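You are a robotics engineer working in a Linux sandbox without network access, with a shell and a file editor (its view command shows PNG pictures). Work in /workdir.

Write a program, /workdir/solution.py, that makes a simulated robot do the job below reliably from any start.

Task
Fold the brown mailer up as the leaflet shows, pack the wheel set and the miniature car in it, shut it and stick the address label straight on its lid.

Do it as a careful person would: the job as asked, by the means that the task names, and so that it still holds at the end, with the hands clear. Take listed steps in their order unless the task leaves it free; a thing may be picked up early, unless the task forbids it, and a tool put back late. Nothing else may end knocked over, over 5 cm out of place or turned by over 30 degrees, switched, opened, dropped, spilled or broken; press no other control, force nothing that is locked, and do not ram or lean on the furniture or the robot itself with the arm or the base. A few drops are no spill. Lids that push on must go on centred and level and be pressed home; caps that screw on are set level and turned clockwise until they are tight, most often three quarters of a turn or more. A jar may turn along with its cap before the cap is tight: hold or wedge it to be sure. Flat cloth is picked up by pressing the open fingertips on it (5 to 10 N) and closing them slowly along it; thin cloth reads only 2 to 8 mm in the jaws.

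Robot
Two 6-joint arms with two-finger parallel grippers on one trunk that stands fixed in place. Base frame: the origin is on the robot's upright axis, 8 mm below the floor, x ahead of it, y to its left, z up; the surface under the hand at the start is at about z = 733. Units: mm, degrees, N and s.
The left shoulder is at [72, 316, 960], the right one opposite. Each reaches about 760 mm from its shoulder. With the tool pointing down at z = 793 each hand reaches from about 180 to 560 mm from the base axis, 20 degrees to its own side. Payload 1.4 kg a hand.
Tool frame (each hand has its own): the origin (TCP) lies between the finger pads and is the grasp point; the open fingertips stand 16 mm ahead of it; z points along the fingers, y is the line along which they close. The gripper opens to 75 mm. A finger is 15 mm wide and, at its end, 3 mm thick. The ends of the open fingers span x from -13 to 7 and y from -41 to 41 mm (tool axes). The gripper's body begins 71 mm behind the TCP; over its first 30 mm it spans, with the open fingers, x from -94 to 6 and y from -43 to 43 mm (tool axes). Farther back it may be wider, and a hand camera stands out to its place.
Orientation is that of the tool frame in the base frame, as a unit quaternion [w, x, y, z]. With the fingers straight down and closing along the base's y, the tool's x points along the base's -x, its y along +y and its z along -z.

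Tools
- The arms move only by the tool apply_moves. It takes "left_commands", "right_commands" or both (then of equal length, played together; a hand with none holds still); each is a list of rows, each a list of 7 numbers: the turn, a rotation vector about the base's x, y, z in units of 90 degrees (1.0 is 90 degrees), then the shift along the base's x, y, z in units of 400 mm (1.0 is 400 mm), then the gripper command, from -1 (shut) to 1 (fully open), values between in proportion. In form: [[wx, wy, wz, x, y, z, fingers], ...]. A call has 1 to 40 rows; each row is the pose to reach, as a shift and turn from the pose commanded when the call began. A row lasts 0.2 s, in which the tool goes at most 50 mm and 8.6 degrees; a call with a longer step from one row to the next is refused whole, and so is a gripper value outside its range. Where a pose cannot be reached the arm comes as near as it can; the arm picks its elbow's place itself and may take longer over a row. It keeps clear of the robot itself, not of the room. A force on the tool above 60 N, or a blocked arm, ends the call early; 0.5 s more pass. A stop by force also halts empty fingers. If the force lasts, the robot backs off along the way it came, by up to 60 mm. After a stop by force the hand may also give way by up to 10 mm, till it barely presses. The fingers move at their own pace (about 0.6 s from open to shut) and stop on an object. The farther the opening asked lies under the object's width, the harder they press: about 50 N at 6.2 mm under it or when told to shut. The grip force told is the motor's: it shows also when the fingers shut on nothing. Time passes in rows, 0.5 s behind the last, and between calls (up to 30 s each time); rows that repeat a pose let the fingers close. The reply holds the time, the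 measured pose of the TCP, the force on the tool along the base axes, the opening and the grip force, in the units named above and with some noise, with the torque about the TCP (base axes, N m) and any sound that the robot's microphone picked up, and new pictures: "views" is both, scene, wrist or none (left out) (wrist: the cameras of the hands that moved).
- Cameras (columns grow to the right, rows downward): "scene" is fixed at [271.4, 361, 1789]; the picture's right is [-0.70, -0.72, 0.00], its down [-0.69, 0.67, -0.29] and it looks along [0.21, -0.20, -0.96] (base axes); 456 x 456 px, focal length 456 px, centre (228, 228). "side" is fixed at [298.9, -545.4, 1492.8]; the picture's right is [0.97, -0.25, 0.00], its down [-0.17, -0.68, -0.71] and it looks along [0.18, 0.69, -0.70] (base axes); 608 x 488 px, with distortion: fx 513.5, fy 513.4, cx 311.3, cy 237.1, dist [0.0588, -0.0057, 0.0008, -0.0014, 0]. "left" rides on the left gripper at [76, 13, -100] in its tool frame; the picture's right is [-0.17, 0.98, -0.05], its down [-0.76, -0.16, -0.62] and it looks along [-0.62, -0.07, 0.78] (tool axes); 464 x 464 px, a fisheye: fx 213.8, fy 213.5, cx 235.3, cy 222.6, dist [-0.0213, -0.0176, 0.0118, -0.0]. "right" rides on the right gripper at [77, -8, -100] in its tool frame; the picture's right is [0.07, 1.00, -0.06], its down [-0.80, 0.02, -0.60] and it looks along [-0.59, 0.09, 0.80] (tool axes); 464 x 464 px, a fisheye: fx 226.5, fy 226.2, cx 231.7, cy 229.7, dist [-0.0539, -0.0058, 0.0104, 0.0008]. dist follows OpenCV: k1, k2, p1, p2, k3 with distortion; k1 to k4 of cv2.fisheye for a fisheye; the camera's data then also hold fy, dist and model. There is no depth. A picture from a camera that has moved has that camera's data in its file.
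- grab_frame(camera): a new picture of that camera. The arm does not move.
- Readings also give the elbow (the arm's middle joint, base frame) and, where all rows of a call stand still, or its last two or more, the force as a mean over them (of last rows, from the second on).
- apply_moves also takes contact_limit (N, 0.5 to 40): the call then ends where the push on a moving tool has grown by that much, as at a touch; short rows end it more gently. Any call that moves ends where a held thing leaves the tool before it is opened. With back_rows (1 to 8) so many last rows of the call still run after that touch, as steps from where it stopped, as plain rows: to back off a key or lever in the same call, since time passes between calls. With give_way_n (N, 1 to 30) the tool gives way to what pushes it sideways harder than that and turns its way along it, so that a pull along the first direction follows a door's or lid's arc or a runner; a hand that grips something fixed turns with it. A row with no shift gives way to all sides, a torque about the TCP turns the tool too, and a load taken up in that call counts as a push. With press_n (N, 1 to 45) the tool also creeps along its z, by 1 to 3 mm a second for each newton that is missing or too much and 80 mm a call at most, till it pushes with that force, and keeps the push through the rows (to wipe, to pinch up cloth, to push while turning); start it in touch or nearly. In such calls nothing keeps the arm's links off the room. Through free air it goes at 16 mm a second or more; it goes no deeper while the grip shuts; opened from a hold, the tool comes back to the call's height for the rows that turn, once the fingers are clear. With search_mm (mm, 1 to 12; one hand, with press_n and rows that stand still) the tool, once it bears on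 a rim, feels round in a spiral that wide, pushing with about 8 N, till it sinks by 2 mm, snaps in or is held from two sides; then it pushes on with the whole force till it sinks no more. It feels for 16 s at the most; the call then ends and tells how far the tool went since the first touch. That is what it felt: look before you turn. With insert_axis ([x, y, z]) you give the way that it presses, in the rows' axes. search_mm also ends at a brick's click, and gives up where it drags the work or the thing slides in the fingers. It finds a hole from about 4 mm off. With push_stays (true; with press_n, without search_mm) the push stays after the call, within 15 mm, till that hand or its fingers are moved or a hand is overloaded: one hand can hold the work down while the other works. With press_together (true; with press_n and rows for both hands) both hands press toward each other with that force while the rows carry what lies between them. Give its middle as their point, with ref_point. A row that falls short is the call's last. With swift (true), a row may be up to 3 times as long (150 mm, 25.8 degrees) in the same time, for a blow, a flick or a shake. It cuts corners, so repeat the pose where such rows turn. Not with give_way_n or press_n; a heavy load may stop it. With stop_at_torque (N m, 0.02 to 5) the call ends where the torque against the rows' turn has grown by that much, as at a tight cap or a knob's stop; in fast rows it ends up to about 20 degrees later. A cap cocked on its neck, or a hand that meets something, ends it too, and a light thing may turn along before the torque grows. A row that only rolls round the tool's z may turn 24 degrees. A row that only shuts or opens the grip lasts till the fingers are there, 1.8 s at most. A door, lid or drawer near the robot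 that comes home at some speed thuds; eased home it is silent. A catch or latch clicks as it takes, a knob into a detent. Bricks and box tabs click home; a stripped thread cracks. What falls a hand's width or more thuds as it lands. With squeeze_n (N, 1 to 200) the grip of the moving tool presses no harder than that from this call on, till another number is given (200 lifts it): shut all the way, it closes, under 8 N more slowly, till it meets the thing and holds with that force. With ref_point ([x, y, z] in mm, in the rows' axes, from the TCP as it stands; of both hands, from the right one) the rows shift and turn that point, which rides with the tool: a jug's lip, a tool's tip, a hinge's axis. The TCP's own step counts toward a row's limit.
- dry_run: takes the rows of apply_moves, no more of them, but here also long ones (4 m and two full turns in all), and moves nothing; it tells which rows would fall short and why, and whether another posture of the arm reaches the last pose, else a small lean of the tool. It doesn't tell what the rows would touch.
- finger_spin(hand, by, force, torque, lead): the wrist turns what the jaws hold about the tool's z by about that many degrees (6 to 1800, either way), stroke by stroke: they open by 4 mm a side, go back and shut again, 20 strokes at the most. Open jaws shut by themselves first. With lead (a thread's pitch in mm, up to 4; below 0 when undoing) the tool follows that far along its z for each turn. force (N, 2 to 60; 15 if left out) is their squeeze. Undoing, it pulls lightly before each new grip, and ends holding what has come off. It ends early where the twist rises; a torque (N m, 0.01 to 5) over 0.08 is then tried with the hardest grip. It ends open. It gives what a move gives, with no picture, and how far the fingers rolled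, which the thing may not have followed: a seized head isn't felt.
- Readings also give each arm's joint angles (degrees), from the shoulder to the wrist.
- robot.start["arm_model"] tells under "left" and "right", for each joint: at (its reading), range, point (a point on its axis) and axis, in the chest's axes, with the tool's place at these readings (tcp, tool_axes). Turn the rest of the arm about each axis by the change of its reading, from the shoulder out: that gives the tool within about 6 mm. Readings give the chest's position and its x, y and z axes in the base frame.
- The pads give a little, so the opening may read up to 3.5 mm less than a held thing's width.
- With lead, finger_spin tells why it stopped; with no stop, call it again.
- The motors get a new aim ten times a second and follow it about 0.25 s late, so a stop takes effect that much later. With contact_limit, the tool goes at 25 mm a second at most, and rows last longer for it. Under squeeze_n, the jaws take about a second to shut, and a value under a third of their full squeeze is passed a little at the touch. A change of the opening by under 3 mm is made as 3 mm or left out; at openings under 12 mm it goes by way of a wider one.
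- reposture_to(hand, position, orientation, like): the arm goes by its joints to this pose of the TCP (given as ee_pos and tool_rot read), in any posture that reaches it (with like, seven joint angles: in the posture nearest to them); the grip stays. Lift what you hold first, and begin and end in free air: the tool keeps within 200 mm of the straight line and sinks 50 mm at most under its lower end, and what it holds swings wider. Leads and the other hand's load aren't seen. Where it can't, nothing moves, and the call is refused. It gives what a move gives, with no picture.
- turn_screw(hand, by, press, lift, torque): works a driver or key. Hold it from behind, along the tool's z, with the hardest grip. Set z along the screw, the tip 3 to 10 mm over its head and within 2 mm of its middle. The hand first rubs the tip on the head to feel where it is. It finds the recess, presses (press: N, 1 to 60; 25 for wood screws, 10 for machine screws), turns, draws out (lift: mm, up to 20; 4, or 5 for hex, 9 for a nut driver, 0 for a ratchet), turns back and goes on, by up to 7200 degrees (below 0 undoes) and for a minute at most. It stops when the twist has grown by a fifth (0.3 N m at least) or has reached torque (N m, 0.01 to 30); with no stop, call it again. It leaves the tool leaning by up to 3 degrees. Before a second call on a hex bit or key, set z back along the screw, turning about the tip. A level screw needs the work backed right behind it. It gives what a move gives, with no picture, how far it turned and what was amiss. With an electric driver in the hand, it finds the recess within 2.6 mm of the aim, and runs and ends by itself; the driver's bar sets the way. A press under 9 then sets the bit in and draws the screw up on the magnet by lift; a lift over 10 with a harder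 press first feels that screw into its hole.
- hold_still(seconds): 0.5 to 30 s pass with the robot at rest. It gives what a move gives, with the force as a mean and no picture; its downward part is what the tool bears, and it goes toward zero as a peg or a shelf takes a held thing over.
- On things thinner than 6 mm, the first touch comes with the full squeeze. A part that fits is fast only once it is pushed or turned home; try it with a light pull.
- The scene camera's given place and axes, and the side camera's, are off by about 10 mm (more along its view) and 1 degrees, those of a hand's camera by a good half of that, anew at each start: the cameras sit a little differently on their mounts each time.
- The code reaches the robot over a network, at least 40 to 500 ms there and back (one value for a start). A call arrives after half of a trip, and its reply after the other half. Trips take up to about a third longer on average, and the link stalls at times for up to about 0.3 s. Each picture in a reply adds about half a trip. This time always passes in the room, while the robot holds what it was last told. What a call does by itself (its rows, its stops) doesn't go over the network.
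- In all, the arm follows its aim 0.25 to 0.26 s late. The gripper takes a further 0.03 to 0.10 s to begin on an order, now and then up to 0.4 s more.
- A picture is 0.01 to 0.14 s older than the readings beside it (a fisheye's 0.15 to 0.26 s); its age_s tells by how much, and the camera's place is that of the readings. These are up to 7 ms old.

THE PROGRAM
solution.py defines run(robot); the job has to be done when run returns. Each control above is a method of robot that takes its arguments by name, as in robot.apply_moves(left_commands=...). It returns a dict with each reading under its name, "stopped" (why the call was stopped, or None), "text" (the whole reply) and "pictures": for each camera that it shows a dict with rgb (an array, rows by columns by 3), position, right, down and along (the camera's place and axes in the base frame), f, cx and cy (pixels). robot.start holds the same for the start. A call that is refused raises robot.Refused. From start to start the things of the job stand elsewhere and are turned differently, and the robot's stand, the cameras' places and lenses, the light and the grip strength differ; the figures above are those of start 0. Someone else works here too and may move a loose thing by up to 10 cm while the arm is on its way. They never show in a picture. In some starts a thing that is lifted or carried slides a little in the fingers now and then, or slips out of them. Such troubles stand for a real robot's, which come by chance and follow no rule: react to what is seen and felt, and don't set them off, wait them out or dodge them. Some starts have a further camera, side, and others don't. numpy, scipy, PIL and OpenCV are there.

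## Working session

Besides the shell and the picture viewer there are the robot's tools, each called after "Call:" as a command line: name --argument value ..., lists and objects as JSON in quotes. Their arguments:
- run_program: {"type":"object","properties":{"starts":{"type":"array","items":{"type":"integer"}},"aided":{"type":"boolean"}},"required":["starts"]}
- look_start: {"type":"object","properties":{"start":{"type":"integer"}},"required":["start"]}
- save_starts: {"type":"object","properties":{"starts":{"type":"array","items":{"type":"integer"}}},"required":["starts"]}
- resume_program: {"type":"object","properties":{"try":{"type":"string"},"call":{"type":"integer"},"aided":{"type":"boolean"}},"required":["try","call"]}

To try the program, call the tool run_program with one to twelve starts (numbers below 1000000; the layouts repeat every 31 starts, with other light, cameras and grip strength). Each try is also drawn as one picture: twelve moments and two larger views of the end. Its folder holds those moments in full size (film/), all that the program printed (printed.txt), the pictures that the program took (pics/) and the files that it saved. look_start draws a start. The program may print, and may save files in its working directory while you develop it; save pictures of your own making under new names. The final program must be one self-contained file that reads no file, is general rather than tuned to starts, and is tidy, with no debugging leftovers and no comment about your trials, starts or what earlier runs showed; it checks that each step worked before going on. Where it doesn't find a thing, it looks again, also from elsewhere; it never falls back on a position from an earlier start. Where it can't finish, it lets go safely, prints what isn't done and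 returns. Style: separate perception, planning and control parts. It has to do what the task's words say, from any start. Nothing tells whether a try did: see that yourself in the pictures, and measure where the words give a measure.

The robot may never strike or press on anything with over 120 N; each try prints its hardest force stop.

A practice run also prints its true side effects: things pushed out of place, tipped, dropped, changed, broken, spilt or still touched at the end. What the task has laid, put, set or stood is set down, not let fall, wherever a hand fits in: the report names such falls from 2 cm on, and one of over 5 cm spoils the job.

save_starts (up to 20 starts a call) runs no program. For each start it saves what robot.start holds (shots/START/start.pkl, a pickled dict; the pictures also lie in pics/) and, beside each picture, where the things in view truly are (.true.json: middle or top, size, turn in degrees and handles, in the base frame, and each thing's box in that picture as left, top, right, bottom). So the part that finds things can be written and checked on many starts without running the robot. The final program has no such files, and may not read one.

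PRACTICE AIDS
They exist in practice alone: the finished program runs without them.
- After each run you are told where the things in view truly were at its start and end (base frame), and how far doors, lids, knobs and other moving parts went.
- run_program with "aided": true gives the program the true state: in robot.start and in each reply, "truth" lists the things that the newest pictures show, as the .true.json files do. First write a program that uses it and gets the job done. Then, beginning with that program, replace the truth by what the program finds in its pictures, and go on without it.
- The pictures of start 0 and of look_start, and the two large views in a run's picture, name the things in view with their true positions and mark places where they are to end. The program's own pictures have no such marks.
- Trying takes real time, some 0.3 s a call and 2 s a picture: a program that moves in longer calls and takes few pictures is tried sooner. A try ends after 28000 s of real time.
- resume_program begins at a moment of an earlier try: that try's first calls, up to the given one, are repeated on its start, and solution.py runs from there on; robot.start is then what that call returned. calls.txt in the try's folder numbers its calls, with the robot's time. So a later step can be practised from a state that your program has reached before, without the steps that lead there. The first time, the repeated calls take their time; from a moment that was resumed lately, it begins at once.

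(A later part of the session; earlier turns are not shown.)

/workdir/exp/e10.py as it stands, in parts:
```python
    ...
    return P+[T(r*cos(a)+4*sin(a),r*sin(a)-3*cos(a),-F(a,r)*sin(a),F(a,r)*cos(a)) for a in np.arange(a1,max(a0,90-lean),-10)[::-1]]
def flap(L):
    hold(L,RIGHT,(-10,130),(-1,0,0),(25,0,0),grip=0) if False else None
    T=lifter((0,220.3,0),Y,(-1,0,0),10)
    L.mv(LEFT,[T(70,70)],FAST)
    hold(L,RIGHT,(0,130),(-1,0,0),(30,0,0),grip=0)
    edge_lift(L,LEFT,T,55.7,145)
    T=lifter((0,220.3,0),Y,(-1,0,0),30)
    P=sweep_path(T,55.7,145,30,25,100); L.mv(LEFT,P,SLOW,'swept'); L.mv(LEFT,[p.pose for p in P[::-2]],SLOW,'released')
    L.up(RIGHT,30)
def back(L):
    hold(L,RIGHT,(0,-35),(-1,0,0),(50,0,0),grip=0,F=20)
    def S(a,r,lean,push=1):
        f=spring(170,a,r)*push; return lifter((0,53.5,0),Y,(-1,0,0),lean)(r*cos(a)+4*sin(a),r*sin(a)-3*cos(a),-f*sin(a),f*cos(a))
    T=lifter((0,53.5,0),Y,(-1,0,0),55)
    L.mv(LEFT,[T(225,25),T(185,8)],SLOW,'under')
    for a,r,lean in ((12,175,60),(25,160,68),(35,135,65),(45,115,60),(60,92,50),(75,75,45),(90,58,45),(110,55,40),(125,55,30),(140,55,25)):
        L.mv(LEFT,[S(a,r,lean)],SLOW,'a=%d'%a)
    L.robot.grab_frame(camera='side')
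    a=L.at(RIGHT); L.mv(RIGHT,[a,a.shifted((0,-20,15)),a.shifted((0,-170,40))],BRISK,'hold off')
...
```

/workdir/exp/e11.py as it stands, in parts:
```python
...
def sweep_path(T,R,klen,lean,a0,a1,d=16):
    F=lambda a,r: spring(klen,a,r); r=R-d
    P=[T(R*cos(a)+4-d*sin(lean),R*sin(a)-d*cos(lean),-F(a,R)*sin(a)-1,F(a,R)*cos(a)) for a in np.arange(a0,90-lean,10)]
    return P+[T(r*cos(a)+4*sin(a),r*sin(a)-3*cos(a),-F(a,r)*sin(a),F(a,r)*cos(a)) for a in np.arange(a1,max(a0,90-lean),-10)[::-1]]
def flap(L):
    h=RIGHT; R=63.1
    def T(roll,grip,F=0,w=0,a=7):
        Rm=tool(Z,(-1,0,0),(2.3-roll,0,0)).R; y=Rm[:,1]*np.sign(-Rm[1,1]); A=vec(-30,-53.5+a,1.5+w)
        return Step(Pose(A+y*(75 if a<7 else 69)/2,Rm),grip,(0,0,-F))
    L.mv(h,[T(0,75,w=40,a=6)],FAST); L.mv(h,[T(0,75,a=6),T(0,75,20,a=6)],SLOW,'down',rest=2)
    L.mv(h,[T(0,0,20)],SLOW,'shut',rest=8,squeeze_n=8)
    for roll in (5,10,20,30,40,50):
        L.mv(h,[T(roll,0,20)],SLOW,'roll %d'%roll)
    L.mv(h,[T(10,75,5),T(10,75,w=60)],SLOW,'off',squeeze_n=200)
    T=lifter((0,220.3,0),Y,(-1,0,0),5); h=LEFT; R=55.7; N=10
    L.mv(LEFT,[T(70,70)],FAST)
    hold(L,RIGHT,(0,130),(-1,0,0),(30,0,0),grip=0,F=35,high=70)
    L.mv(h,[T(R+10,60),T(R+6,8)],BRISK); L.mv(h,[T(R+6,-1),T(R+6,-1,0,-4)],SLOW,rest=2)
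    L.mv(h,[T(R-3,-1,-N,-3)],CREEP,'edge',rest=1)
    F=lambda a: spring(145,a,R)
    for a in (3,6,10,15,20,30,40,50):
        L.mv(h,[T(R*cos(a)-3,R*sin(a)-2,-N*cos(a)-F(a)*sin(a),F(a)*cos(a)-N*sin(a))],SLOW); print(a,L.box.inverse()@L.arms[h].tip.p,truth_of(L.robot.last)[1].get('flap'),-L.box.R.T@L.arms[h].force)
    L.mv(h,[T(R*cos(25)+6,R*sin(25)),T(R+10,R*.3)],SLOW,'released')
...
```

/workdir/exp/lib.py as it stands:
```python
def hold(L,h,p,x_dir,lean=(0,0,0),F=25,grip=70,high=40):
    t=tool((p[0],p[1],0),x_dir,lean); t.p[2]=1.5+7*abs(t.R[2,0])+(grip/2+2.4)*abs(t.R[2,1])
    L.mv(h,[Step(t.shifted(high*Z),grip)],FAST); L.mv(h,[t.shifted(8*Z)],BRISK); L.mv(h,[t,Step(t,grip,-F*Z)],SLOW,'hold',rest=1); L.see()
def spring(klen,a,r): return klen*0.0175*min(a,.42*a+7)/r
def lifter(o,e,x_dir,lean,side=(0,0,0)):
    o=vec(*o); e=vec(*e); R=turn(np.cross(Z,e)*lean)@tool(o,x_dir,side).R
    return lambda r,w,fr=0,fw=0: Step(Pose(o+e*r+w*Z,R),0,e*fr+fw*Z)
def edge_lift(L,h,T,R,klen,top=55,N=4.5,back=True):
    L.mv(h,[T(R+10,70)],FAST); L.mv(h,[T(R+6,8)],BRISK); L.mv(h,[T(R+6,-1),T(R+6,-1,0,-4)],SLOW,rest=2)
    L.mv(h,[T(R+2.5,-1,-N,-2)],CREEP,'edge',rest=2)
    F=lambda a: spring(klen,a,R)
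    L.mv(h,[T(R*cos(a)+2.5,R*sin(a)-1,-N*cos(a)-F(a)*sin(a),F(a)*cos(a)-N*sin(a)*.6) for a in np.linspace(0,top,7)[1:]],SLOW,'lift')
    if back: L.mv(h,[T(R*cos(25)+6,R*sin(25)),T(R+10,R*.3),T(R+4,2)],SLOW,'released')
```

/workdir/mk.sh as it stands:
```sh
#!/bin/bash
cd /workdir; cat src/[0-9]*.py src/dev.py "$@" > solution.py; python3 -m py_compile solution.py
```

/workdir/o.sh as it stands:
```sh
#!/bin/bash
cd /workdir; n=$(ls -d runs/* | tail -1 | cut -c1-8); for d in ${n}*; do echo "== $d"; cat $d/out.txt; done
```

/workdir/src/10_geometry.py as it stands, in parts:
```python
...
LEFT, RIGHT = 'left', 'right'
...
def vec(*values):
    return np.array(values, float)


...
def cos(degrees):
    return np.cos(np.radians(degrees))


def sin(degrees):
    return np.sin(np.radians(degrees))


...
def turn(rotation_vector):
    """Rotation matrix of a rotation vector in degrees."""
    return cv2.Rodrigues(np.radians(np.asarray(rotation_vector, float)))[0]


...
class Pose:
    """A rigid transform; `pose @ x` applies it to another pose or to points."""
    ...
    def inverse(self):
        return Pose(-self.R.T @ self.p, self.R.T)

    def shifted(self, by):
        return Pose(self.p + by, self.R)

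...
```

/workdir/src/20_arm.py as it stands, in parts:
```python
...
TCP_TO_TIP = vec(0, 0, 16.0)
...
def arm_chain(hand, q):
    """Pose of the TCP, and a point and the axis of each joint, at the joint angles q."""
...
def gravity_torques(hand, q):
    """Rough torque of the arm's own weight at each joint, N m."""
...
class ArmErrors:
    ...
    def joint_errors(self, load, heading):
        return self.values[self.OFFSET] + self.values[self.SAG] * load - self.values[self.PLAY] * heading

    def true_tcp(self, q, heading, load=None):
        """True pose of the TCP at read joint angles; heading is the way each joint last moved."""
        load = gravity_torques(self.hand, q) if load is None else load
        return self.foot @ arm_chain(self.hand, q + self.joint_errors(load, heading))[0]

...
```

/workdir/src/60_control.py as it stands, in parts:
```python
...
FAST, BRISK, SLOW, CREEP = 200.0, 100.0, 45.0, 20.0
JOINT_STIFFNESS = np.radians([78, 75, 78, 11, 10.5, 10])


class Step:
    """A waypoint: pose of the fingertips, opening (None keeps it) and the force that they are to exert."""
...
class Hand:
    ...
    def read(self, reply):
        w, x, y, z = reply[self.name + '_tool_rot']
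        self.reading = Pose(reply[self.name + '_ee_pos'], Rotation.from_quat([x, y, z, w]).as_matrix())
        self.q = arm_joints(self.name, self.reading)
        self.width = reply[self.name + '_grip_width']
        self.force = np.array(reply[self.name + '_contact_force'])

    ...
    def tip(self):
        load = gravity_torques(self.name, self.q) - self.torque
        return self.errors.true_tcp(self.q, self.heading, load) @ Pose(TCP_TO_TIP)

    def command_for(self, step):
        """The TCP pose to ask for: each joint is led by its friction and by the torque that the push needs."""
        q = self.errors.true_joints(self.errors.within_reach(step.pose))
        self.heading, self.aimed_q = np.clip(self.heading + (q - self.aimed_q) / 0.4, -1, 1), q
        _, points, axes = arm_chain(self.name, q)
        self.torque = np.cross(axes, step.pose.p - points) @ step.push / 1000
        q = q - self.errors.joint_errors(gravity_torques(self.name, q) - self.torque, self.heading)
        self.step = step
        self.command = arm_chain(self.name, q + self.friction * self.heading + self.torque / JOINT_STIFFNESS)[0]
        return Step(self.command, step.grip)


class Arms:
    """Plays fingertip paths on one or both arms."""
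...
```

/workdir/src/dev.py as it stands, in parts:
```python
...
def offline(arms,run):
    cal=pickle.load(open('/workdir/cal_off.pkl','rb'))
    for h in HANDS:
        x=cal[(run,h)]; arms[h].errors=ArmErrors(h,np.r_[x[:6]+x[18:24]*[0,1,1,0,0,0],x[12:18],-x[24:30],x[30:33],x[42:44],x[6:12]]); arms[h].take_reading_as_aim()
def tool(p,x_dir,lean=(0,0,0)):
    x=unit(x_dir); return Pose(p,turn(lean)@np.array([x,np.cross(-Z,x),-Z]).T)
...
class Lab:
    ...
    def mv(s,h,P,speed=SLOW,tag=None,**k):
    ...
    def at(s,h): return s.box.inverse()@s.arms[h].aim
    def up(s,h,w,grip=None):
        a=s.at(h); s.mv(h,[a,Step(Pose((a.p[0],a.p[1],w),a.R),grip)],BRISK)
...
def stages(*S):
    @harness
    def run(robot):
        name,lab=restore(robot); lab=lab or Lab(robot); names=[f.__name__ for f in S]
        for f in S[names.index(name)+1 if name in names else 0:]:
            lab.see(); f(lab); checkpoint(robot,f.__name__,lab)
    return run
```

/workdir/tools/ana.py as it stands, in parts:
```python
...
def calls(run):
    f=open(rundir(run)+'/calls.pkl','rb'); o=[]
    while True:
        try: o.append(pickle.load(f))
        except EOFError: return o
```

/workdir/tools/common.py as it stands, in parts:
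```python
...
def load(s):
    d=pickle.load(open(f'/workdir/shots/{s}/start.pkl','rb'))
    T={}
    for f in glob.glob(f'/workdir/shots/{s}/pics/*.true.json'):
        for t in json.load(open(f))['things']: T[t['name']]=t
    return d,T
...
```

```bash
cd /workdir && ./o.sh
```

```text
== runs/015_start8
resumed cage 012_start8 0.10
#8 down r [-30 -84   0] e[0 1 0] F[ -2   1 -21] w75 box [394, -4, 719] -1 t0 
#9 shut r [-31 -82  -1] e[-1 -1 -1] F[  1   2 -20] w70 box [394, -4, 719] -1 t0 
#10 roll 5 r [-30 -81   1] e[ 0  0 -2] F[ -1   5 -21] w69 box [394, -4, 719] -1 t0 F=4
#11 roll 10 r [-30 -81   4] e[ 0  0 -2] F[  1   4 -21] w69 box [394, -4, 719] -1 t0 F=10
#12 roll 20 r [-30 -79  10] e[ 0  0 -2] F[  0   2 -19] w68 box [394, -4, 719] -1 t0 F=21
#13 ['right hand out of reach, approached as far as the arm can: row 2 (row 2: the arm would meet the other arm; short by 10.0 mm and 3.0 degrees)']
Traceback (most recent call last):
  File "solution.py", line 345, in run
    try: body(Tap(robot))
         ~~~~^^^^^^^^^^^^
  File "solution.py", line 405, in run
    lab.see(); f(lab); checkpoint(robot,f.__name__,lab)
               ~^^^^^
  File "solution.py", line 444, in flap
    L.mv(h,[T(roll,0,20)],SLOW,'roll %d'%roll)
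    ~~~~^^^^^^^^^^^^^^^^^^^^^^^^^^^^^^^^^^^^^^
  File "solution.py", line 392, in mv
    r=s.arms.move(out,speed,**k)
  File "solution.py", line 278, in move
    reply = self.play(commands[first - 1], commands[first:first + MAX_ROWS], options)
  File "solution.py", line 310, in play
    raise Failure('a hand could not reach its place')
<run_path>.Failure: a hand could not reach its place
```

```bash
cd /workdir && sed -i 's/    h=RIGHT; R=63.1$/    h=RIGHT; R=63.1; L.mv(LEFT,[tool((0,290,70),(-1,0,0))],FAST)/' exp/e11.py && ./mk.sh exp/lib.py exp/e11.py
```

```text
(no output)
```

Call:
resume_program --try "012_start8" --call 6 --aided true

```text
start 8: the program ran to its end; ended at 63 s after 27 calls; force stops 0; side effects: swap box lid is still touched; picture: runs/016_start8/film.png
truly, at the start (base frame, mm): brown mailer middle [442.0, -12.0, 719.0], turned -100.0 degrees; wheel set middle [705.0, 207.0, 727.0], turned -59.0 degrees; brown mailer inside top [446.0, -13.0, 721.0], turned -100.0 degrees; miniature car middle [430.0, 376.0, 728.0], turned 141.0 degrees; address label middle [439.0, -373.0, 793.0], turned -86.0 degrees; brown mailer left front ear middle [378.0, 109.0, 719.0], turned to -0.0 degrees (shut 90.0, open 0.0); brown mailer right front ear middle [341.0, -105.0, 719.0], turned to -0.0 degrees (shut 90.0, open 0.0); brown mailer left inner wall middle [474.0, 174.0, 719.0], turned to 0.0 degrees (shut 90.0, open 0.0); brown mailer left wall top middle [469.0, 140.0, 719.0], turned to 0.0 degrees (shut 90.0, open 0.0); brown mailer left outer wall middle [463.0, 106.0, 719.0], turned to -0.0 degrees (shut 90.0, open 0.0); brown mailer right wall top middle [416.0, -165.0, 719.0], turned to 0.0 degrees (shut 90.0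, open 0.0); brown mailer right outer wall middle [422.0, -131.0, 719.0], turned to -0.0 degrees (shut 90.0, open 0.0); brown mailer right inner wall middle [410.0, -199.0, 719.0], turned to 0.0 degrees (shut 90.0, open 0.0); brown mailer front wall middle [359.0, 2.0, 719.0], turned to 0.0 degrees (shut 90.0, open 0.0); brown mailer right back ear middle [506.0, -134.0, 719.0], turned to 0.0 degrees (shut 90.0, open 0.0); brown mailer left back ear middle [543.0, 80.0, 719.0], turned to 0.0 degrees (shut 90.0, open 0.0)
truly, at the end (base frame, mm): brown mailer middle [395.0, 3.0, 720.0], turned -2.0 degrees; wheel set middle [705.0, 207.0, 727.0], turned -59.0 degrees; brown mailer inside top [395.0, 7.0, 721.0], turned -2.0 degrees; miniature car middle [430.0, 376.0, 728.0], turned 141.0 degrees; address label middle [439.0, -373.0, 793.0], turned -86.0 degrees; brown mailer back wall middle [398.0, 88.0, 720.0], turned to -0.1 degrees (shut 90.0, open 0.0); brown mailer tuck flap middle [402.0, 251.0, 720.0], turned to 0.3 degrees (shut 90.0, open 0.0); brown mailer lid middle [400.0, 172.0, 719.0], turned to 0.1 degrees (shut 90.0, open 0.0); brown mailer left back ear middle [289.0, 90.0, 719.0], turned to -0.2 degrees (shut 90.0, open 0.0); brown mailer left lid wing middle [300.0, 175.0, 720.0], turned to 0.3 degrees (shut 90.0, open 0.0); brown mailer right lid wing middle [500.0, 169.0, 720.0], turned to 0.2 degrees (shut 90.0, open 0.0); brown mailer right back ear middle [506.0, 84.0, 720.0], turned to 0.6 degrees (shut 90.0, open 0.0); brown mailer left outer wall middle [275.0, 7.0, 719.0], turned to -0.3 degrees (shut 90.0, open 0.0); brown mailer right outer wall middle [515.0, 0.0, 720.0], turned to 0.6 degrees (shut 90.0, open 0.0); brown mailer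 left wall top middle [240.0, 8.0, 719.0], turned to -0.0 degrees (shut 90.0, open 0.0); brown mailer right wall top middle [550.0, -1.0, 720.0], turned to 0.1 degrees (shut 90.0, open 0.0)
truly, parts that move: brown mailer left front ear turns from 90 (shut) to 0 (open) degrees: -0 at the start, -0 to -0 on the way, 0 at the end; brown mailer right front ear turns from 90 (shut) to 0 (open) degrees: -0 at the start, -0 to -0 on the way, 0 at the end; brown mailer left inner wall turns from 90 (shut) to 0 (open) degrees: 0 at the start, 0 to 0 on the way, 0 at the end; brown mailer left wall top turns from 90 (shut) to 0 (open) degrees: 0 at the start, 0 to 0 on the way, -0 at the end; brown mailer left outer wall turns from 90 (shut) to 0 (open) degrees: -0 at the start, -0.5 to -0 on the way, -0.3 at the end; brown mailer right wall top turns from 90 (shut) to 0 (open) degrees: 0 at the start, 0 to 0.2 on the way, 0.1 at the end; brown mailer right outer wall turns from 90 (shut) to 0 (open) degrees: -0 at the start, -0 to 0.8 on the way, 0.6 at the end; brown mailer right inner wall turns from 90 (shut) to 0 (open) degrees: 0 at the start, 0 to 0 on the way, 0 at the end
```

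```bash
cd /workdir && ./o.sh | tail -n +6
```

```text
#12 roll 10 r [-30 -80   4] e[ 0  0 -2] F[  0   4 -21] w70 box [394, -4, 719] -1 t0 F=10
#13 roll 20 r [-30 -79  10] e[ 0  0 -2] F[  0   2 -22] w69 box [394, -4, 719] -1 t0 F=21
#14 roll 30 r [-30 -76  16] e[ 0  1 -2] F[  0   4 -19] w68 box [394, -4, 719] -1 t0 F=33
#15 roll 40 r [-30 -72  20] e[ 0  2 -3] F[  1   3 -19] w66 box [394, -4, 719] -1 t0 F=43
LEAN right roll 50 10
#16 roll 50 r [-29 -70  22] e[ 1  0 -5] F[ -1   0 -18] w66 box [394, -4, 719] -1 t0 F=46
#17 off r [-28 -82  64] e[ 2 -1 -2] F[-2 -1  1] w75 box [395, 3, 720] -2 t0 F=15
#21 hold r [ -8 128  -5] e[-8 -2 -7] F[ -1  -2 -36] w0 box [395, 3, 720] -2 t0 F=15
#24 edge l [ -2 272  -3] e[-2 -1 -2] F[  1 -12  -5] w0 box [395, 3, 720] -2 t0 F=15
3 [ -2.2 271.8  -2. ] 0.0 [  1.1 -11.4  -0.7]
6 [ -2.  271.6   0.7] 2.9 [  0.  -10.5   0. ]
10 [ -2.  271.4   3.2] 4.9 [ -0.9 -10.8   2.1]
15 [ -1.8 271.    6.5] 8.3 [-0.  -9.4  1.2]
20 [ -1.8 270.8   9.3] 10.3 [ -1.1 -10.8   1.7]
30 [ -1.4 270.5  14.2] 12.9 [  0.4 -10.7   0.9]
40 [ -1.2 269.7  20.7] 14.2 [ 0.3 -8.7  2.2]
50 [ -1.2 269.2  25.5] 15.3 [  0.8 -10.6   0.8]
#33 released l [  1 286  16] e[1 0 0] F[0 0 0] w0 box [395, 3, 720] -2 t0 F=16
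== checkpoint flap call 33 t=63
```

```bash
cd /workdir
python3 - <<'E'
s=open('exp/lib.py').read()
s=s.replace("def spring(klen,a,r): return klen*0.0175*min(a,.42*a+7)/r","def spring(klen,a,r): return klen*1.8*min(a/12,1)/r")
s+='''
def span_lift(L,h,o,e,x_dir,top=45,F=20,sq=8,side=(0,0,0),R=63):
    o=vec(*o); e=vec(*e); a=(75-R)/2
    def T(roll,grip,F=0,w=0):
        Rr=turn(np.cross(e,Z)*(roll-2.3)); Rm=Rr@tool(Z,x_dir,side).R
        return Step(Pose(o-a*e+(1.5+w+7*abs(Rm[2,0]))*Z+Rr@e*(75 if grip else R+a)/2,Rm),grip,(0,0,-F))
    L.mv(h,[T(0,75,w=40)],FAST); L.mv(h,[T(0,75),T(0,75,F)],SLOW,rest=1)
    L.mv(h,[T(0,0,F)],SLOW,'shut',rest=5,squeeze_n=sq)
    L.mv(h,[T(r,0,F) for r in np.linspace(0,top,6)[1:]],SLOW,'rolled')
    L.mv(h,[T(r,0,F) for r in np.linspace(top,top*.3,4)[1:]],SLOW); t=L.at(h)
    L.mv(h,[Step(t,0),Step(t.shifted(e*3),75)],SLOW,rest=3,squeeze_n=200); L.mv(h,[t.shifted(e*12+5*Z),t.shifted(e*12+45*Z)],BRISK,'off')
'''
open('exp/lib.py','w').write(s)
s=open('exp/e10.py').read()
a=s.index('def flap'); 
s=s[:a]+'''def flex(L):
    h=LEFT
    for xd in ((-1,0,0),(0,1,0)):
        t=tool((20,330,-1.5),xd); L.mv(h,[t.shifted(50*Z)],FAST) 
        t=tool((-60,310,-1.5),xd); L.mv(h,[t.shifted(30*Z),t,Step(t,0,-22*Z)],BRISK,rest=1)
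        for d in (X,Y):
            P=[]
            for s in (1,-1,1): L.mv(h,[Step(t,0,-22*Z+7*s*d)],BRISK); P.append(L.box.inverse()@L.arms[h].tip.p)
            print(xd,d,((P[0]+P[2])/2-P[1])/14*10)
        L.up(h,50)
def front(L):
    h=RIGHT; R=63.1; lean=15
    span_lift(L,h,(0,-53.5,0),-Y,(-1,0,0),45)
    T=lifter((0,-53.5,0),-Y,(-1,0,0),40); L.mv(h,[T(R+15,40)],FAST)
    hold(L,LEFT,(0,35),(-1,0,0),(-35,0,0),grip=0,F=30,high=50)
    L.mv(h,[T(R+10,3),T(R-3,3)],SLOW,'under')
    P=sweep_path(T,R,170,40,20,49); L.mv(h,P,SLOW,'45')
    r=R-14
    def S(a,s=1,f=1,lean=20): F=spring(170,a,r)*s*f; return lifter((0,-53.5,0),-Y,(-1,0,0),lean)(r*cos(a)+s*4*sin(a),r*sin(a)-s*3*cos(a),-F*sin(a),F*cos(a))
    for a in range(60,181,15): L.mv(h,[S(a,lean=max(20,100-a))],SLOW,'a %d'%a,rest=2)
    L.mv(h,[S(180,f=2)],SLOW,'pressed',rest=2)
    for a in range(170,80,-20): L.mv(h,[S(a+10,f=0),S(a,f=0)],SLOW,'rel %d'%a,rest=2)
    L.mv(h,[S(60,f=0)],SLOW,'released',rest=2)
    T=lifter((0,-53.5,0),-Y,(-1,0,0),0)
    for b in (80,60,30,0):
        L.mv(h,[T(25,80),T(-25,80),T(-25,45)]+[S(a,-1,.5,0) for a in np.arange(100,b-1,-10)]+[T(r,2,0,-10)]*(b==0),SLOW,'back',rest=2)
        L.mv(h,[S(a,-1,0,0) for a in np.arange(b,120,15)]+[T(-25,80)],SLOW,'released')
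run=stages(cage,flex,front)
'''
open('exp/e11.py','w').write(s)
E
./mk.sh exp/lib.py exp/e11.py
```

```text
(no output)
```

Call:
resume_program --try "012_start8" --call 6 --aided true

```text
start 8: the program ran to its end; ended at 147 s after 55 calls; force stops 0; side effects: swap box is still touched; picture: runs/017_start8/film.png
truly, at the start (base frame, mm): brown mailer middle [442.0, -12.0, 719.0], turned -100.0 degrees; wheel set middle [705.0, 207.0, 727.0], turned -59.0 degrees; brown mailer inside top [446.0, -13.0, 721.0], turned -100.0 degrees; miniature car middle [430.0, 376.0, 728.0], turned 141.0 degrees; address label middle [439.0, -373.0, 793.0], turned -86.0 degrees; brown mailer left front ear middle [378.0, 109.0, 719.0], turned to -0.0 degrees (shut 90.0, open 0.0); brown mailer right front ear middle [341.0, -105.0, 719.0], turned to -0.0 degrees (shut 90.0, open 0.0); brown mailer left inner wall middle [474.0, 174.0, 719.0], turned to 0.0 degrees (shut 90.0, open 0.0); brown mailer left wall top middle [469.0, 140.0, 719.0], turned to 0.0 degrees (shut 90.0, open 0.0); brown mailer left outer wall middle [463.0, 106.0, 719.0], turned to -0.0 degrees (shut 90.0, open 0.0); brown mailer right wall top middle [416.0, -165.0, 719.0], turned to 0.0 degrees (shut 90.0, open 0.0); brown mailer right outer wall middle [422.0, -131.0, 719.0], turned to -0.0 degrees (shut 90.0, open 0.0); brown mailer right inner wall middle [410.0, -199.0, 719.0], turned to 0.0 degrees (shut 90.0, open 0.0); brown mailer front wall middle [359.0, 2.0, 719.0], turned to 0.0 degrees (shut 90.0, open 0.0); brown mailer right back ear middle [506.0, -134.0, 719.0], turned to 0.0 degrees (shut 90.0, open 0.0); brown mailer left back ear middle [543.0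, 80.0, 719.0], turned to 0.0 degrees (shut 90.0, open 0.0)
truly, at the end (base frame, mm): brown mailer middle [394.0, -4.0, 719.0], turned -1.0 degrees; wheel set middle [705.0, 207.0, 727.0], turned -59.0 degrees; brown mailer inside top [394.0, 0.0, 721.0], turned -1.0 degrees; miniature car middle [430.0, 376.0, 728.0], turned 141.0 degrees; address label middle [439.0, -373.0, 793.0], turned -86.0 degrees; brown mailer back wall middle [396.0, 81.0, 719.0], turned to 0.0 degrees (shut 90.0, open 0.0); brown mailer front wall middle [393.0, -89.0, 720.0], turned to -0.0 degrees (shut 90.0, open 0.0); brown mailer left back ear middle [287.0, 81.0, 719.0], turned to -0.2 degrees (shut 90.0, open 0.0); brown mailer right back ear middle [504.0, 78.0, 720.0], turned to 0.0 degrees (shut 90.0, open 0.0); brown mailer lid middle [397.0, 164.0, 720.0], turned to -0.0 degrees (shut 90.0, open 0.0); brown mailer left outer wall middle [274.0, -2.0, 719.0], turned to -0.4 degrees (shut 90.0, open 0.0); brown mailer right outer wall middle [514.0, -6.0, 720.0], turned to -0.0 degrees (shut 90.0, open 0.0); brown mailer left front ear middle [284.0, -86.0, 719.0], turned to -0.0 degrees (shut 90.0, open 0.0); brown mailer right front ear middle [501.0, -90.0, 720.0], turned to 0.0 degrees (shut 90.0, open 0.0); brown mailer left lid wing middle [297.0, 166.0, 720.0], turned to 0.0 degrees (shut 90.0, open 0.0); brown mailer left wall top middle [239.0, -1.0, 719.0], turned to -0.0 degrees (shut 90.0, open 0.0)
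truly, parts that move: brown mailer left front ear turns from 90 (shut) to 0 (open) degrees: -0 at the start, -0 to -0 on the way, -0 at the end; brown mailer right front ear turns from 90 (shut) to 0 (open) degrees: -0 at the start, -0 to -0 on the way, 0 at the end; brown mailer left inner wall turns from 90 (shut) to 0 (open) degrees: 0 at the start, 0 to 0 on the way, 0 at the end; brown mailer left wall top turns from 90 (shut) to 0 (open) degrees: 0 at the start, 0 to 0 on the way, -0 at the end; brown mailer left outer wall turns from 90 (shut) to 0 (open) degrees: -0 at the start, -0.4 to -0 on the way, -0.4 at the end; brown mailer right wall top turns from 90 (shut) to 0 (open) degrees: 0 at the start, 0 to 0.2 on the way, 0.2 at the end; brown mailer right outer wall turns from 90 (shut) to 0 (open) degrees: -0 at the start, -0 to -0 on the way, -0 at the end; brown mailer right inner wall turns from 90 (shut) to 0 (open) degrees: 0 at the start, 0 to 0 on the way, 0 at the end
```

```bash
cd /workdir && ./o.sh
```

```text
== runs/017_start8
resumed cage 012_start8 0.10
(-1, 0, 0) [1. 0. 0.] [6.2 0.4 0.5]
(-1, 0, 0) [0. 1. 0.] [-0.3  9.1 -0.1]
(0, 1, 0) [1. 0. 0.] [6.3 0.8 1.3]
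(0, 1, 0) [0. 1. 0.] [-1.3  8.9  0.9]
== checkpoint flex call 24 t=53
#27 shut r [ -1 -83  -1] e[-1 -1 -1] F[ -1   1 -19] w73 box [394, -4, 719] -1 t0 
LEAN right rolled 9
#28 rolled r [  1 -54   7] e[  1  19 -18] F[  0   0 -16] w19 box [394, -4, 719] -1 t0 
#31 off r [  0 -96  53] e[ 0 -2  0] F[-1 -1  2] w75 box [394, -4, 720] -1 t0 
#35 hold l [ -7  46 -11] e[ -7  11 -13] F[  0  -2 -29] w0 box [394, -4, 719] -1 t0 
#36 under r [  -1 -113    4] e[-1  1  1] F[ 1  0 -2] w0 box [394, -4, 719] -1 t0 
#37 45 r [  2 -76  47] e[ 2 19 19] F[0 0 1] w0 box [394, -4, 719] -1 t0 
#38 a 60 r [  3 -58  63] e[ 3 23 22] F[1 0 1] w0 box [394, -4, 719] -1 t0 
#39 a 75 r [  5 -40  66] e[ 5 30 20] F[1 0 0] w0 box [394, -4, 719] -1 t0 
#40 a 90 r [  5 -27  65] e[ 5 31 16] F[1 1 0] w0 box [394, -4, 719] -1 t0 
#41 a 105 r [  3 -18  58] e[ 3 26 10] F[1 1 0] w0 box [394, -4, 719] -1 t0 
#42 a 120 r [  1 -11  47] e[ 1 21  3] F[0 1 0] w0 box [394, -4, 719] -1 t0 
#43 a 135 r [-1 -8 33] e[-1 13 -4] F[1 0 1] w0 box [394, -4, 719] -1 t0 
#44 a 150 r [-2 -8 17] e[ -2   5 -10] F[ 1  1 -1] w0 box [394, -4, 719] -1 t0 
#45 a 165 r [ -6 -11   3] e[ -6  -4 -13] F[ 1  2 -2] w0 box [394, -4, 719] -1 t0 
#46 a 180 r [ -6 -11   2] e[-6 -7 -1] F[ 2  3 -8] w0 box [394, -4, 719] -1 t0 
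#47 pressed r [ -6 -11   1] e[-6 -7 -2] F[  1   2 -14] w0 box [394, -4, 719] -1 t0 
#48 rel 170 r [-1 -9  9] e[-1 -3 -3] F[-2  0  0] w0 box [394, -4, 719] -1 t0 
#49 rel 150 r [ -1 -14  24] e[-1 -1 -3] F[-1 -1  0] w0 box [394, -4, 719] -1 t0 
#50 rel 130 r [  0 -25  38] e[ 0  0 -2] F[-1  0  0] w0 box [394, -4, 719] -1 t0 
#51 rel 110 r [ -1 -40  46] e[-1  0 -2] F[-1 -2 -1] w0 box [394, -4, 719] -1 t0 
#52 rel 90 r [ -3 -57  48] e[-3  0 -1] F[-1 -1  0] w0 box [394, -4, 719] -1 t0 
#53 released r [ -1 -81  40] e[-1  1 -1] F[ 0 -2  0] w0 box [394, -4, 719] -1 t0 
#54 back r [ -5 -78  45] e[ -5 -20  -4] F[-1  0  1] w0 box [394, -4, 719] -1 t0 
#55 released r [  1 -29  79] e[ 1 -1 -1] F[-2 -1  1] w0 box [394, -4, 719] -1 t0 
#56 back r [ -6 -92  35] e[ -6 -17  -9] F[-1 -1  0] w0 box [394, -4, 719] -1 t0 
#57 released r [  0 -30  77] e[ 0 -1 -3] F[2 2 1] w0 box [394, -4, 719] -1 t0 
#58 back r [  -3 -105   22] e[ -3 -11  -5] F[ 0  0 -1] w0 box [394, -4, 719] -1 t0 
#59 released r [ -1 -30  77] e[-1 -1 -3] F[2 2 1] w0 box [394, -4, 719] -1 t0 
#60 back r [   0 -105    2] e[ 0 -2  0] F[  0  -1 -11] w0 box [394, -4, 719] -1 t0 
#61 released r [  0 -30  77] e[ 0 -1 -3] F[0 1 0] w0 box [394, -4, 719] -1 t0 
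== checkpoint front call 61 t=147
```

```bash
cd /workdir && cat > tools/flex.py <<'E'
exec(''.join(open('/workdir/src/'+f).read() for f in ('10_geometry.py','20_arm.py','60_control.py','dev.py')))
f=open('runs/017_start8/calls.pkl','rb'); C=[]
try:
    while 1: C.append(pickle.load(f))
except EOFError: pass
class R: start=C[0][2]
A=Arms(R); offline(A,'004_start8'); h=A[LEFT]; print(h.errors.values[6:12].round(2).tolist())
rows=[];y=[]
for i in (3,6,12,15):
    D=[]
    for c in C[i:i+3]:
        h.read(c[2]); t=h.errors.true_tcp(h.q,np.zeros(6))@Pose(TCP_TO_TIP); _,p,a=arm_chain(LEFT,h.q); D.append((t.p,-h.force)); J=np.cross(a,t.p-p)
    dp=(D[0][0]+D[2][0])/2-D[1][0]; dF=(D[0][1]+D[2][1])/2-D[1][1]; print(dp,dF,h.q)
    M=J.T*np.radians(J@dF/1000); print(M[np.argmax(abs(dp))])
E
python3 tools/flex.py
```

```text
[0.0, 0.06, -0.05, 0.13, -0.82, 0.16]
[9.1 0.6 0.6] [12.8  0.1  1.9] [ -0.8  34.9 122.9  21.5  89.3  -3.3]
[ 0.  15.4 49.1 14.5  0.   0. ]
[-0.1  6.1 -0.2] [-1.4 13.4 -3.7] [ -1.2  35.1 122.7  22.1  89.9  -3.4]
[18.1 -0.1 -0.2 -0.   7.9  0.4]
[9.  0.  1.8] [13.4 -1.8 -0.2] [  8.2  29.4 133.7  17.   89.2 -84.5]
[ 0.  13.8 52.7 15.6  0.   0.5]
[-2.7  5.9 -0.1] [-0.3 11.4  0.6] [  8.1  29.6 134.   17.4  89.6 -84.5]
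[14.8  0.2  0.9  0.3  6.7  0. ]
```

```bash
cd /workdir
python3 - <<'E'
s=open('src/60_control.py').read()
s=s.replace('''        load = gravity_torques(self.name, self.q) - self.torque
        return self.errors.true_tcp(self.q, self.heading, load) @ Pose(TCP_TO_TIP)''','''        return self.errors.true_tcp(self.q - JOINT_GIVE * self.torque, self.heading) @ Pose(TCP_TO_TIP)''')
s=s.replace("q = q - self.errors.joint_errors(gravity_torques(self.name, q) - self.torque, self.heading)","q = q - self.errors.joint_errors(gravity_torques(self.name, q), self.heading) + JOINT_GIVE * self.torque")
s=s.replace("JOINT_STIFFNESS = np.radians([78, 75, 78, 11, 10.5, 10])\n","JOINT_STIFFNESS = np.radians([78, 75, 78, 11, 10.5, 10])\nJOINT_GIVE = vec(0.07, 0.06, 0.06, 0.33, 0.33, 0.33)\n")
open('src/60_control.py','w').write(s)
s=open('exp/lib.py').read()
s=s[:s.index('def span_lift')]+'''def span_lift(L,h,o,e,x_dir,top=45,F=30,sq=11,side=(0,0,0),R=63,grab=5):
    o=vec(*o); e=vec(*e); a=(75-R)/2
    def T(roll,grip,F=0,w=0):
        Rr=turn(np.cross(e,Z)*(roll-2.3)); Rm=Rr@tool(Z,x_dir,side).R
        return Step(Pose(o-a*e+(1.5+w+7*abs(Rm[2,0]))*Z+Rr@e*(grip or R+grab)/2,Rm),grip,(0,0,-F))
    L.mv(h,[T(0,75,w=40)],FAST); L.mv(h,[T(0,75),T(0,75,12)],SLOW,rest=1)
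    L.mv(h,[T(0,R+grab,12)],SLOW,'shut',rest=2); L.arms[h].step.grip=0
    L.mv(h,[T(r,0,F) for r in np.linspace(3,top,6)],SLOW,'rolled',squeeze_n=sq)
    L.mv(h,[T(r,0,F) for r in np.linspace(top,top*.35,4)[1:]],SLOW); t=L.at(h); L.arms[h].step.grip=L.arms[h].width
    L.mv(h,[Step(t,R+grab+1,-10*Z),Step(t.shifted(e*3),75,-5*Z)],SLOW,rest=2,squeeze_n=200); L.mv(h,[t.shifted(e*3+5*Z),t.shifted(e*10+15*Z),t.shifted(e*10+45*Z)],BRISK,'off')
'''
open('exp/lib.py','w').write(s)
s=open('exp/e11.py').read()
s=s.replace("span_lift(L,h,(0,-53.5,0),-Y,(-1,0,0),45)","L.mv(LEFT,[tool((0,250,70),(-1,0,0))],FAST); span_lift(L,h,(-30,-53.5,0),-Y,(-1,0,0),45,side=(0,-15,0))").replace("stages(cage,flex,front)","stages(cage,front)")
s=s.replace("range(60,181,15)","range(60,181,20)")
open('exp/e11.py','w').write(s)
E
./mk.sh exp/lib.py exp/e11.py
```

```text
(no output)
```

Call:
resume_program --try "012_start8" --call 6 --aided true

```text
start 8: the program ran to its end; ended at 109 s after 36 calls; force stops 0; side effects: swap box is still touched; picture: runs/018_start8/film.png
truly, at the start (base frame, mm): brown mailer middle [442.0, -12.0, 719.0], turned -100.0 degrees; wheel set middle [705.0, 207.0, 727.0], turned -59.0 degrees; brown mailer inside top [446.0, -13.0, 721.0], turned -100.0 degrees; miniature car middle [430.0, 376.0, 728.0], turned 141.0 degrees; address label middle [439.0, -373.0, 793.0], turned -86.0 degrees; brown mailer left front ear middle [378.0, 109.0, 719.0], turned to -0.0 degrees (shut 90.0, open 0.0); brown mailer right front ear middle [341.0, -105.0, 719.0], turned to -0.0 degrees (shut 90.0, open 0.0); brown mailer left inner wall middle [474.0, 174.0, 719.0], turned to 0.0 degrees (shut 90.0, open 0.0); brown mailer left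 wall top middle [469.0, 140.0, 719.0], turned to 0.0 degrees (shut 90.0, open 0.0); brown mailer left outer wall middle [463.0, 106.0, 719.0], turned to -0.0 degrees (shut 90.0, open 0.0); brown mailer right wall top middle [416.0, -165.0, 719.0], turned to 0.0 degrees (shut 90.0, open 0.0); brown mailer right outer wall middle [422.0, -131.0, 719.0], turned to -0.0 degrees (shut 90.0, open 0.0); brown mailer right inner wall middle [410.0, -199.0, 719.0], turned to 0.0 degrees (shut 90.0, open 0.0); brown mailer front wall middle [359.0, 2.0, 719.0], turned to 0.0 degrees (shut 90.0, open 0.0); brown mailer right back ear middle [506.0, -134.0, 719.0], turned to 0.0 degrees (shut 90.0, open 0.0); brown mailer left back ear middle [543.0, 80.0, 719.0], turned to 0.0 degrees (shut 90.0, open 0.0)
truly, at the end (base frame, mm): brown mailer middle [394.0, -3.0, 719.0], turned -1.0 degrees; wheel set middle [705.0, 207.0, 727.0], turned -59.0 degrees; brown mailer inside top [395.0, 1.0, 721.0], turned -1.0 degrees; miniature car middle [430.0, 376.0, 728.0], turned 141.0 degrees; address label middle [439.0, -373.0, 793.0], turned -86.0 degrees; brown mailer back wall middle [396.0, 82.0, 719.0], turned to 0.0 degrees (shut 90.0, open 0.0); brown mailer front wall middle [393.0, -87.0, 728.0], turned to 16.5 degrees (shut 90.0, open 0.0); brown mailer left back ear middle [288.0, 82.0, 719.0], turned to -0.2 degrees (shut 90.0, open 0.0); brown mailer right back ear middle [505.0, 78.0, 720.0], turned to 0.0 degrees (shut 90.0, open 0.0); brown mailer lid middle [398.0, 165.0, 720.0], turned to -0.0 degrees (shut 90.0, open 0.0); brown mailer left outer wall middle [274.0, -1.0, 719.0], turned to -0.4 degrees (shut 90.0, open 0.0); brown mailer right outer wall middle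 [514.0, -6.0, 720.0], turned to 0.0 degrees (shut 90.0, open 0.0); brown mailer left front ear middle [284.0, -84.0, 728.0], turned to -0.0 degrees (shut 90.0, open 0.0); brown mailer right front ear middle [501.0, -88.0, 728.0], turned to 0.0 degrees (shut 90.0, open 0.0); brown mailer left lid wing middle [298.0, 167.0, 720.0], turned to 0.0 degrees (shut 90.0, open 0.0); brown mailer left wall top middle [240.0, -1.0, 719.0], turned to -0.0 degrees (shut 90.0, open 0.0)
truly, parts that move: brown mailer left front ear turns from 90 (shut) to 0 (open) degrees: -0 at the start, -0 to -0 on the way, -0 at the end; brown mailer right front ear turns from 90 (shut) to 0 (open) degrees: -0 at the start, -0 to -0 on the way, 0 at the end; brown mailer left inner wall turns from 90 (shut) to 0 (open) degrees: 0 at the start, 0 to 0 on the way, 0 at the end; brown mailer left wall top turns from 90 (shut) to 0 (open) degrees: 0 at the start, 0 to 0 on the way, -0 at the end; brown mailer left outer wall turns from 90 (shut) to 0 (open) degrees: -0 at the start, -0.4 to -0 on the way, -0.4 at the end; brown mailer right wall top turns from 90 (shut) to 0 (open) degrees: 0 at the start, 0 to 0.2 on the way, 0.2 at the end; brown mailer right outer wall turns from 90 (shut) to 0 (open) degrees: -0 at the start, -0 to -0 on the way, 0 at the end; brown mailer right inner wall turns from 90 (shut) to 0 (open) degrees: 0 at the start, 0 to 0 on the way, 0 at the end
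```

```bash
cd /workdir && ./o.sh
```

```text
== runs/018_start8
resumed cage 012_start8 0.10
#10 shut r [-32 -83   3] e[-2 -1  1] F[  1   2 -14] w69 box [394, -4, 720] -1 t0 
#11 rolled r [-35 -72  29] e[-5  1  3] F[  0   3 -32] w64 box [394, -4, 719] -1 t0 F=47
#14 off r [-31 -89  54] e[-1  1 -2] F[0 1 2] w75 box [394, -4, 720] -1 t0 F=16
#18 hold l [-5 36 -2] e[-5  1 -5] F[  0  -1 -30] w0 box [394, -4, 719] -1 t0 F=16
#19 under r [   2 -113    4] e[2 1 1] F[0 0 0] w0 box [394, -4, 719] -1 t0 F=16
#20 45 r [  2 -90  37] e[2 6 9] F[3 3 0] w0 box [394, -4, 719] -1 t0 F=53
#21 a 60 r [  2 -74  46] e[2 8 5] F[0 3 2] w0 box [394, -3, 719] -1 t0 F=72
#22 a 80 r [  1 -50  56] e[ 1 16  8] F[1 3 0] w0 box [394, -3, 719] -1 t0 F=94
#23 a 100 r [  3 -24  58] e[ 3 25  9] F[ 0  1 -1] w0 box [394, -3, 719] -1 t0 F=47
#24 a 120 r [  1 -11  46] e[ 1 21  2] F[0 2 0] w0 box [394, -3, 719] -1 t0 F=47
#25 a 140 r [-2 -8 28] e[-2 11 -6] F[1 1 0] w0 box [394, -3, 719] -1 t0 F=47
#26 a 160 r [ -6 -11   5] e[ -6  -2 -14] F[ 3  3 -1] w0 box [394, -3, 719] -1 t0 F=47
#27 a 180 r [ -5 -11   3] e[-5 -7  0] F[ 1  1 -7] w0 box [394, -3, 719] -1 t0 F=47
#28 pressed r [ -4 -11   3] e[-4 -7  0] F[  0   1 -15] w0 box [394, -3, 719] -1 t0 F=47
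#29 rel 170 r [-2 -8  8] e[-2 -2 -3] F[-2 -2  1] w0 box [394, -3, 719] -1 t0 F=47
#30 rel 150 r [ -1 -14  24] e[-1 -1 -3] F[-2 -2  0] w0 box [394, -3, 719] -1 t0 F=47
#31 rel 130 r [ -1 -26  36] e[-1 -1 -3] F[-1  0  0] w0 box [394, -3, 719] -1 t0 F=47
#32 rel 110 r [  0 -40  46] e[ 0  0 -2] F[-1 -1  0] w0 box [394, -3, 719] -1 t0 F=47
#33 rel 90 r [  0 -57  47] e[ 0  1 -2] F[-1 -1  0] w0 box [394, -3, 719] -1 t0 F=47
#34 released r [ -1 -80  39] e[-1  1 -2] F[ 0 -2  1] w0 box [394, -3, 719] -1 t0 F=47
#35 back r [ -6 -76  43] e[ -6 -18  -6] F[-2 -1  1] w0 box [394, -3, 719] -1 t0 F=47
#36 released r [  0 -31  78] e[ 0 -3 -2] F[-1  1  1] w0 box [394, -3, 719] -1 t0 F=47
#37 back r [ -6 -91  36] e[ -6 -17  -8] F[ 0 -1  1] w0 box [394, -3, 719] -1 t0 F=40
#38 released r [  1 -29  79] e[ 1 -1 -1] F[-3 -2  0] w0 box [394, -3, 719] -1 t0 F=40
#39 back r [  -5 -102   23] e[-5 -8 -5] F[ 0 -1 -1] w0 box [394, -3, 719] -1 t0 F=22
#40 released r [  0 -30  78] e[ 0 -1 -2] F[1 1 1] w0 box [394, -3, 719] -1 t0 F=36
#41 back r [  -6 -108    3] e[-6 -5  1] F[ -2  -1 -13] w0 box [394, -3, 719] -1 t0 
#42 released r [  0 -28  78] e[ 0  0 -2] F[0 0 0] w0 box [394, -3, 719] -1 t0 F=16
== checkpoint front call 42 t=109
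```

```bash
cd /workdir && python3 - <<'E'
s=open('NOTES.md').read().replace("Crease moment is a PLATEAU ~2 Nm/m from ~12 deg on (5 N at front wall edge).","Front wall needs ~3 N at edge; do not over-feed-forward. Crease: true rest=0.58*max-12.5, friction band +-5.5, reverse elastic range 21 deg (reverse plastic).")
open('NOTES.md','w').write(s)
s=open('exp/lib.py').read()
s=s.replace("return klen*1.8*min(a/12,1)/r","return klen*0.0175*min(a,.42*a+7)/r")
s+='''
def wall(o,e,klen=170,x_dir=(-1,0,0),side=(0,0,0)):
    def S(a,r,lean,f=1,s=1): F=spring(klen,a,r)*s*f; return lifter(o,e,x_dir,lean,side)(r*cos(a)+s*4*sin(a),r*sin(a)-s*3*cos(a),-F*sin(a),F*cos(a))
    return S
'''
open('exp/lib.py','w').write(s)
s=open('exp/e10.py').read()
s=s[:s.index('def flap')]+'''def flap(L):
    L.mv(RIGHT,[tool((0,-100,70),(-1,0,0))],FAST)
    span_lift(L,LEFT,(0,220.3,0),Y,(-1,0,0),45,R=55.7)
def back(L):
    T=lifter((0,53.5,0),Y,(-1,0,0),45); S=wall((0,53.5,0),Y)
    L.mv(LEFT,[T(240,45)],FAST)
    hold(L,RIGHT,(0,-30),(-1,0,0),(45,0,0),grip=0,F=22)
    L.mv(LEFT,[T(235,4),T(213,4)],SLOW,'under')
    for a,r,lean in ((10,205,60),(22,190,68),(35,165,68),(48,135,68),(60,105,62),(75,75,52),(90,52,45),(110,50,40),(125,50,30),(142,50,25)):
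        L.mv(LEFT,[S(a,r,lean)],SLOW,'a=%d'%a)
    L.robot.grab_frame(camera='side')
    a=L.at(RIGHT); L.mv(RIGHT,[a,a.shifted((0,-20,15)),a.shifted((0,-170,40))],BRISK,'hold off')
    L.mv(LEFT,[S(155,50,20),S(170,50,15),S(180,50,15,2)],SLOW,'pressed',rest=2)
    L.robot.grab_frame(camera='side')
    L.mv(LEFT,[S(a,50,l,0) for a,l in ((170,15),(150,20),(130,25),(110,30),(90,40),(70,55))],SLOW,'released',rest=3)
    L.robot.grab_frame(camera='side')
run=stages(cage,flap,back)
'''
open('exp/e10.py','w').write(s)
E
./mk.sh exp/lib.py exp/e10.py
```

```text
(no output)
```

Call:
resume_program --try "012_start8" --call 6 --aided true

```text
start 8: the program ran to its end; ended at 74 s after 29 calls; force stops 0; side effects: none; picture: runs/019_start8/film.png
truly, at the start (base frame, mm): brown mailer middle [442.0, -12.0, 719.0], turned -100.0 degrees; wheel set middle [705.0, 207.0, 727.0], turned -59.0 degrees; brown mailer inside top [446.0, -13.0, 721.0], turned -100.0 degrees; miniature car middle [430.0, 376.0, 728.0], turned 141.0 degrees; address label middle [439.0, -373.0, 793.0], turned -86.0 degrees; brown mailer left front ear middle [378.0, 109.0, 719.0], turned to -0.0 degrees (shut 90.0, open 0.0); brown mailer right front ear middle [341.0, -105.0, 719.0], turned to -0.0 degrees (shut 90.0, open 0.0); brown mailer left inner wall middle [474.0, 174.0, 719.0], turned to 0.0 degrees (shut 90.0, open 0.0); brown mailer left wall top middle [469.0, 140.0, 719.0], turned to 0.0 degrees (shut 90.0, open 0.0); brown mailer left outer wall middle [463.0, 106.0, 719.0], turned to -0.0 degrees (shut 90.0, open 0.0); brown mailer right wall top middle [416.0, -165.0, 719.0], turned to 0.0 degrees (shut 90.0, open 0.0); brown mailer right outer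 wall middle [422.0, -131.0, 719.0], turned to -0.0 degrees (shut 90.0, open 0.0); brown mailer right inner wall middle [410.0, -199.0, 719.0], turned to 0.0 degrees (shut 90.0, open 0.0); brown mailer front wall middle [359.0, 2.0, 719.0], turned to 0.0 degrees (shut 90.0, open 0.0); brown mailer right back ear middle [506.0, -134.0, 719.0], turned to 0.0 degrees (shut 90.0, open 0.0); brown mailer left back ear middle [543.0, 80.0, 719.0], turned to 0.0 degrees (shut 90.0, open 0.0)
truly, at the end (base frame, mm): brown mailer middle [394.0, -3.0, 719.0], turned -1.0 degrees; wheel set middle [705.0, 207.0, 727.0], turned -59.0 degrees; brown mailer inside top [394.0, 1.0, 721.0], turned -1.0 degrees; miniature car middle [430.0, 376.0, 728.0], turned 141.0 degrees; address label middle [439.0, -373.0, 793.0], turned -86.0 degrees; brown mailer back wall middle [395.0, 51.0, 751.0], turned to 88.9 degrees (shut 90.0, open 0.0); brown mailer lid middle [395.0, 52.0, 834.0], turned to 0.6 degrees (shut 90.0, open 0.0); brown mailer left back ear middle [292.0, 66.0, 749.0], turned to -36.4 degrees (shut 90.0, open 0.0); brown mailer right back ear middle [499.0, 63.0, 749.0], turned to -36.4 degrees (shut 90.0, open 0.0); brown mailer left lid wing middle [295.0, 53.0, 835.0], turned to 0.4 degrees (shut 90.0, open 0.0); brown mailer right lid wing middle [495.0, 50.0, 835.0], turned to 0.1 degrees (shut 90.0, open 0.0); brown mailer front wall middle [393.0, -88.0, 720.0], turned to 0.0 degrees (shut 90.0, open 0.0); brown mailer tuck flap middle [395.0, 42.0, 912.0], turned to 21.7 degrees (shut 90.0, open 0.0); brown mailer left outer wall middle [274.0, -1.0, 719.0], turned to -0.5 degrees (shut 90.0, open 0.0); brown mailer right outer wall middle [514.0, -6.0,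 720.0], turned to 0.0 degrees (shut 90.0, open 0.0); brown mailer right front ear middle [501.0, -89.0, 720.0], turned to 0.0 degrees (shut 90.0, open 0.0)
truly, parts that move: brown mailer left front ear turns from 90 (shut) to 0 (open) degrees: -0 at the start, -0 to -0 on the way, -0 at the end; brown mailer right front ear turns from 90 (shut) to 0 (open) degrees: -0 at the start, -0 to -0 on the way, 0 at the end; brown mailer left inner wall turns from 90 (shut) to 0 (open) degrees: 0 at the start, 0 to 0 on the way, 0 at the end; brown mailer left wall top turns from 90 (shut) to 0 (open) degrees: 0 at the start, 0 to 0 on the way, -0 at the end; brown mailer left outer wall turns from 90 (shut) to 0 (open) degrees: -0 at the start, -0.5 to -0 on the way, -0.5 at the end; brown mailer right wall top turns from 90 (shut) to 0 (open) degrees: 0 at the start, 0 to 0.2 on the way, 0.2 at the end; brown mailer right outer wall turns from 90 (shut) to 0 (open) degrees: -0 at the start, -0 to -0 on the way, 0 at the end; brown mailer right inner wall turns from 90 (shut) to 0 (open) degrees: 0 at the start, 0 to 0 on the way, 0 at the end
```

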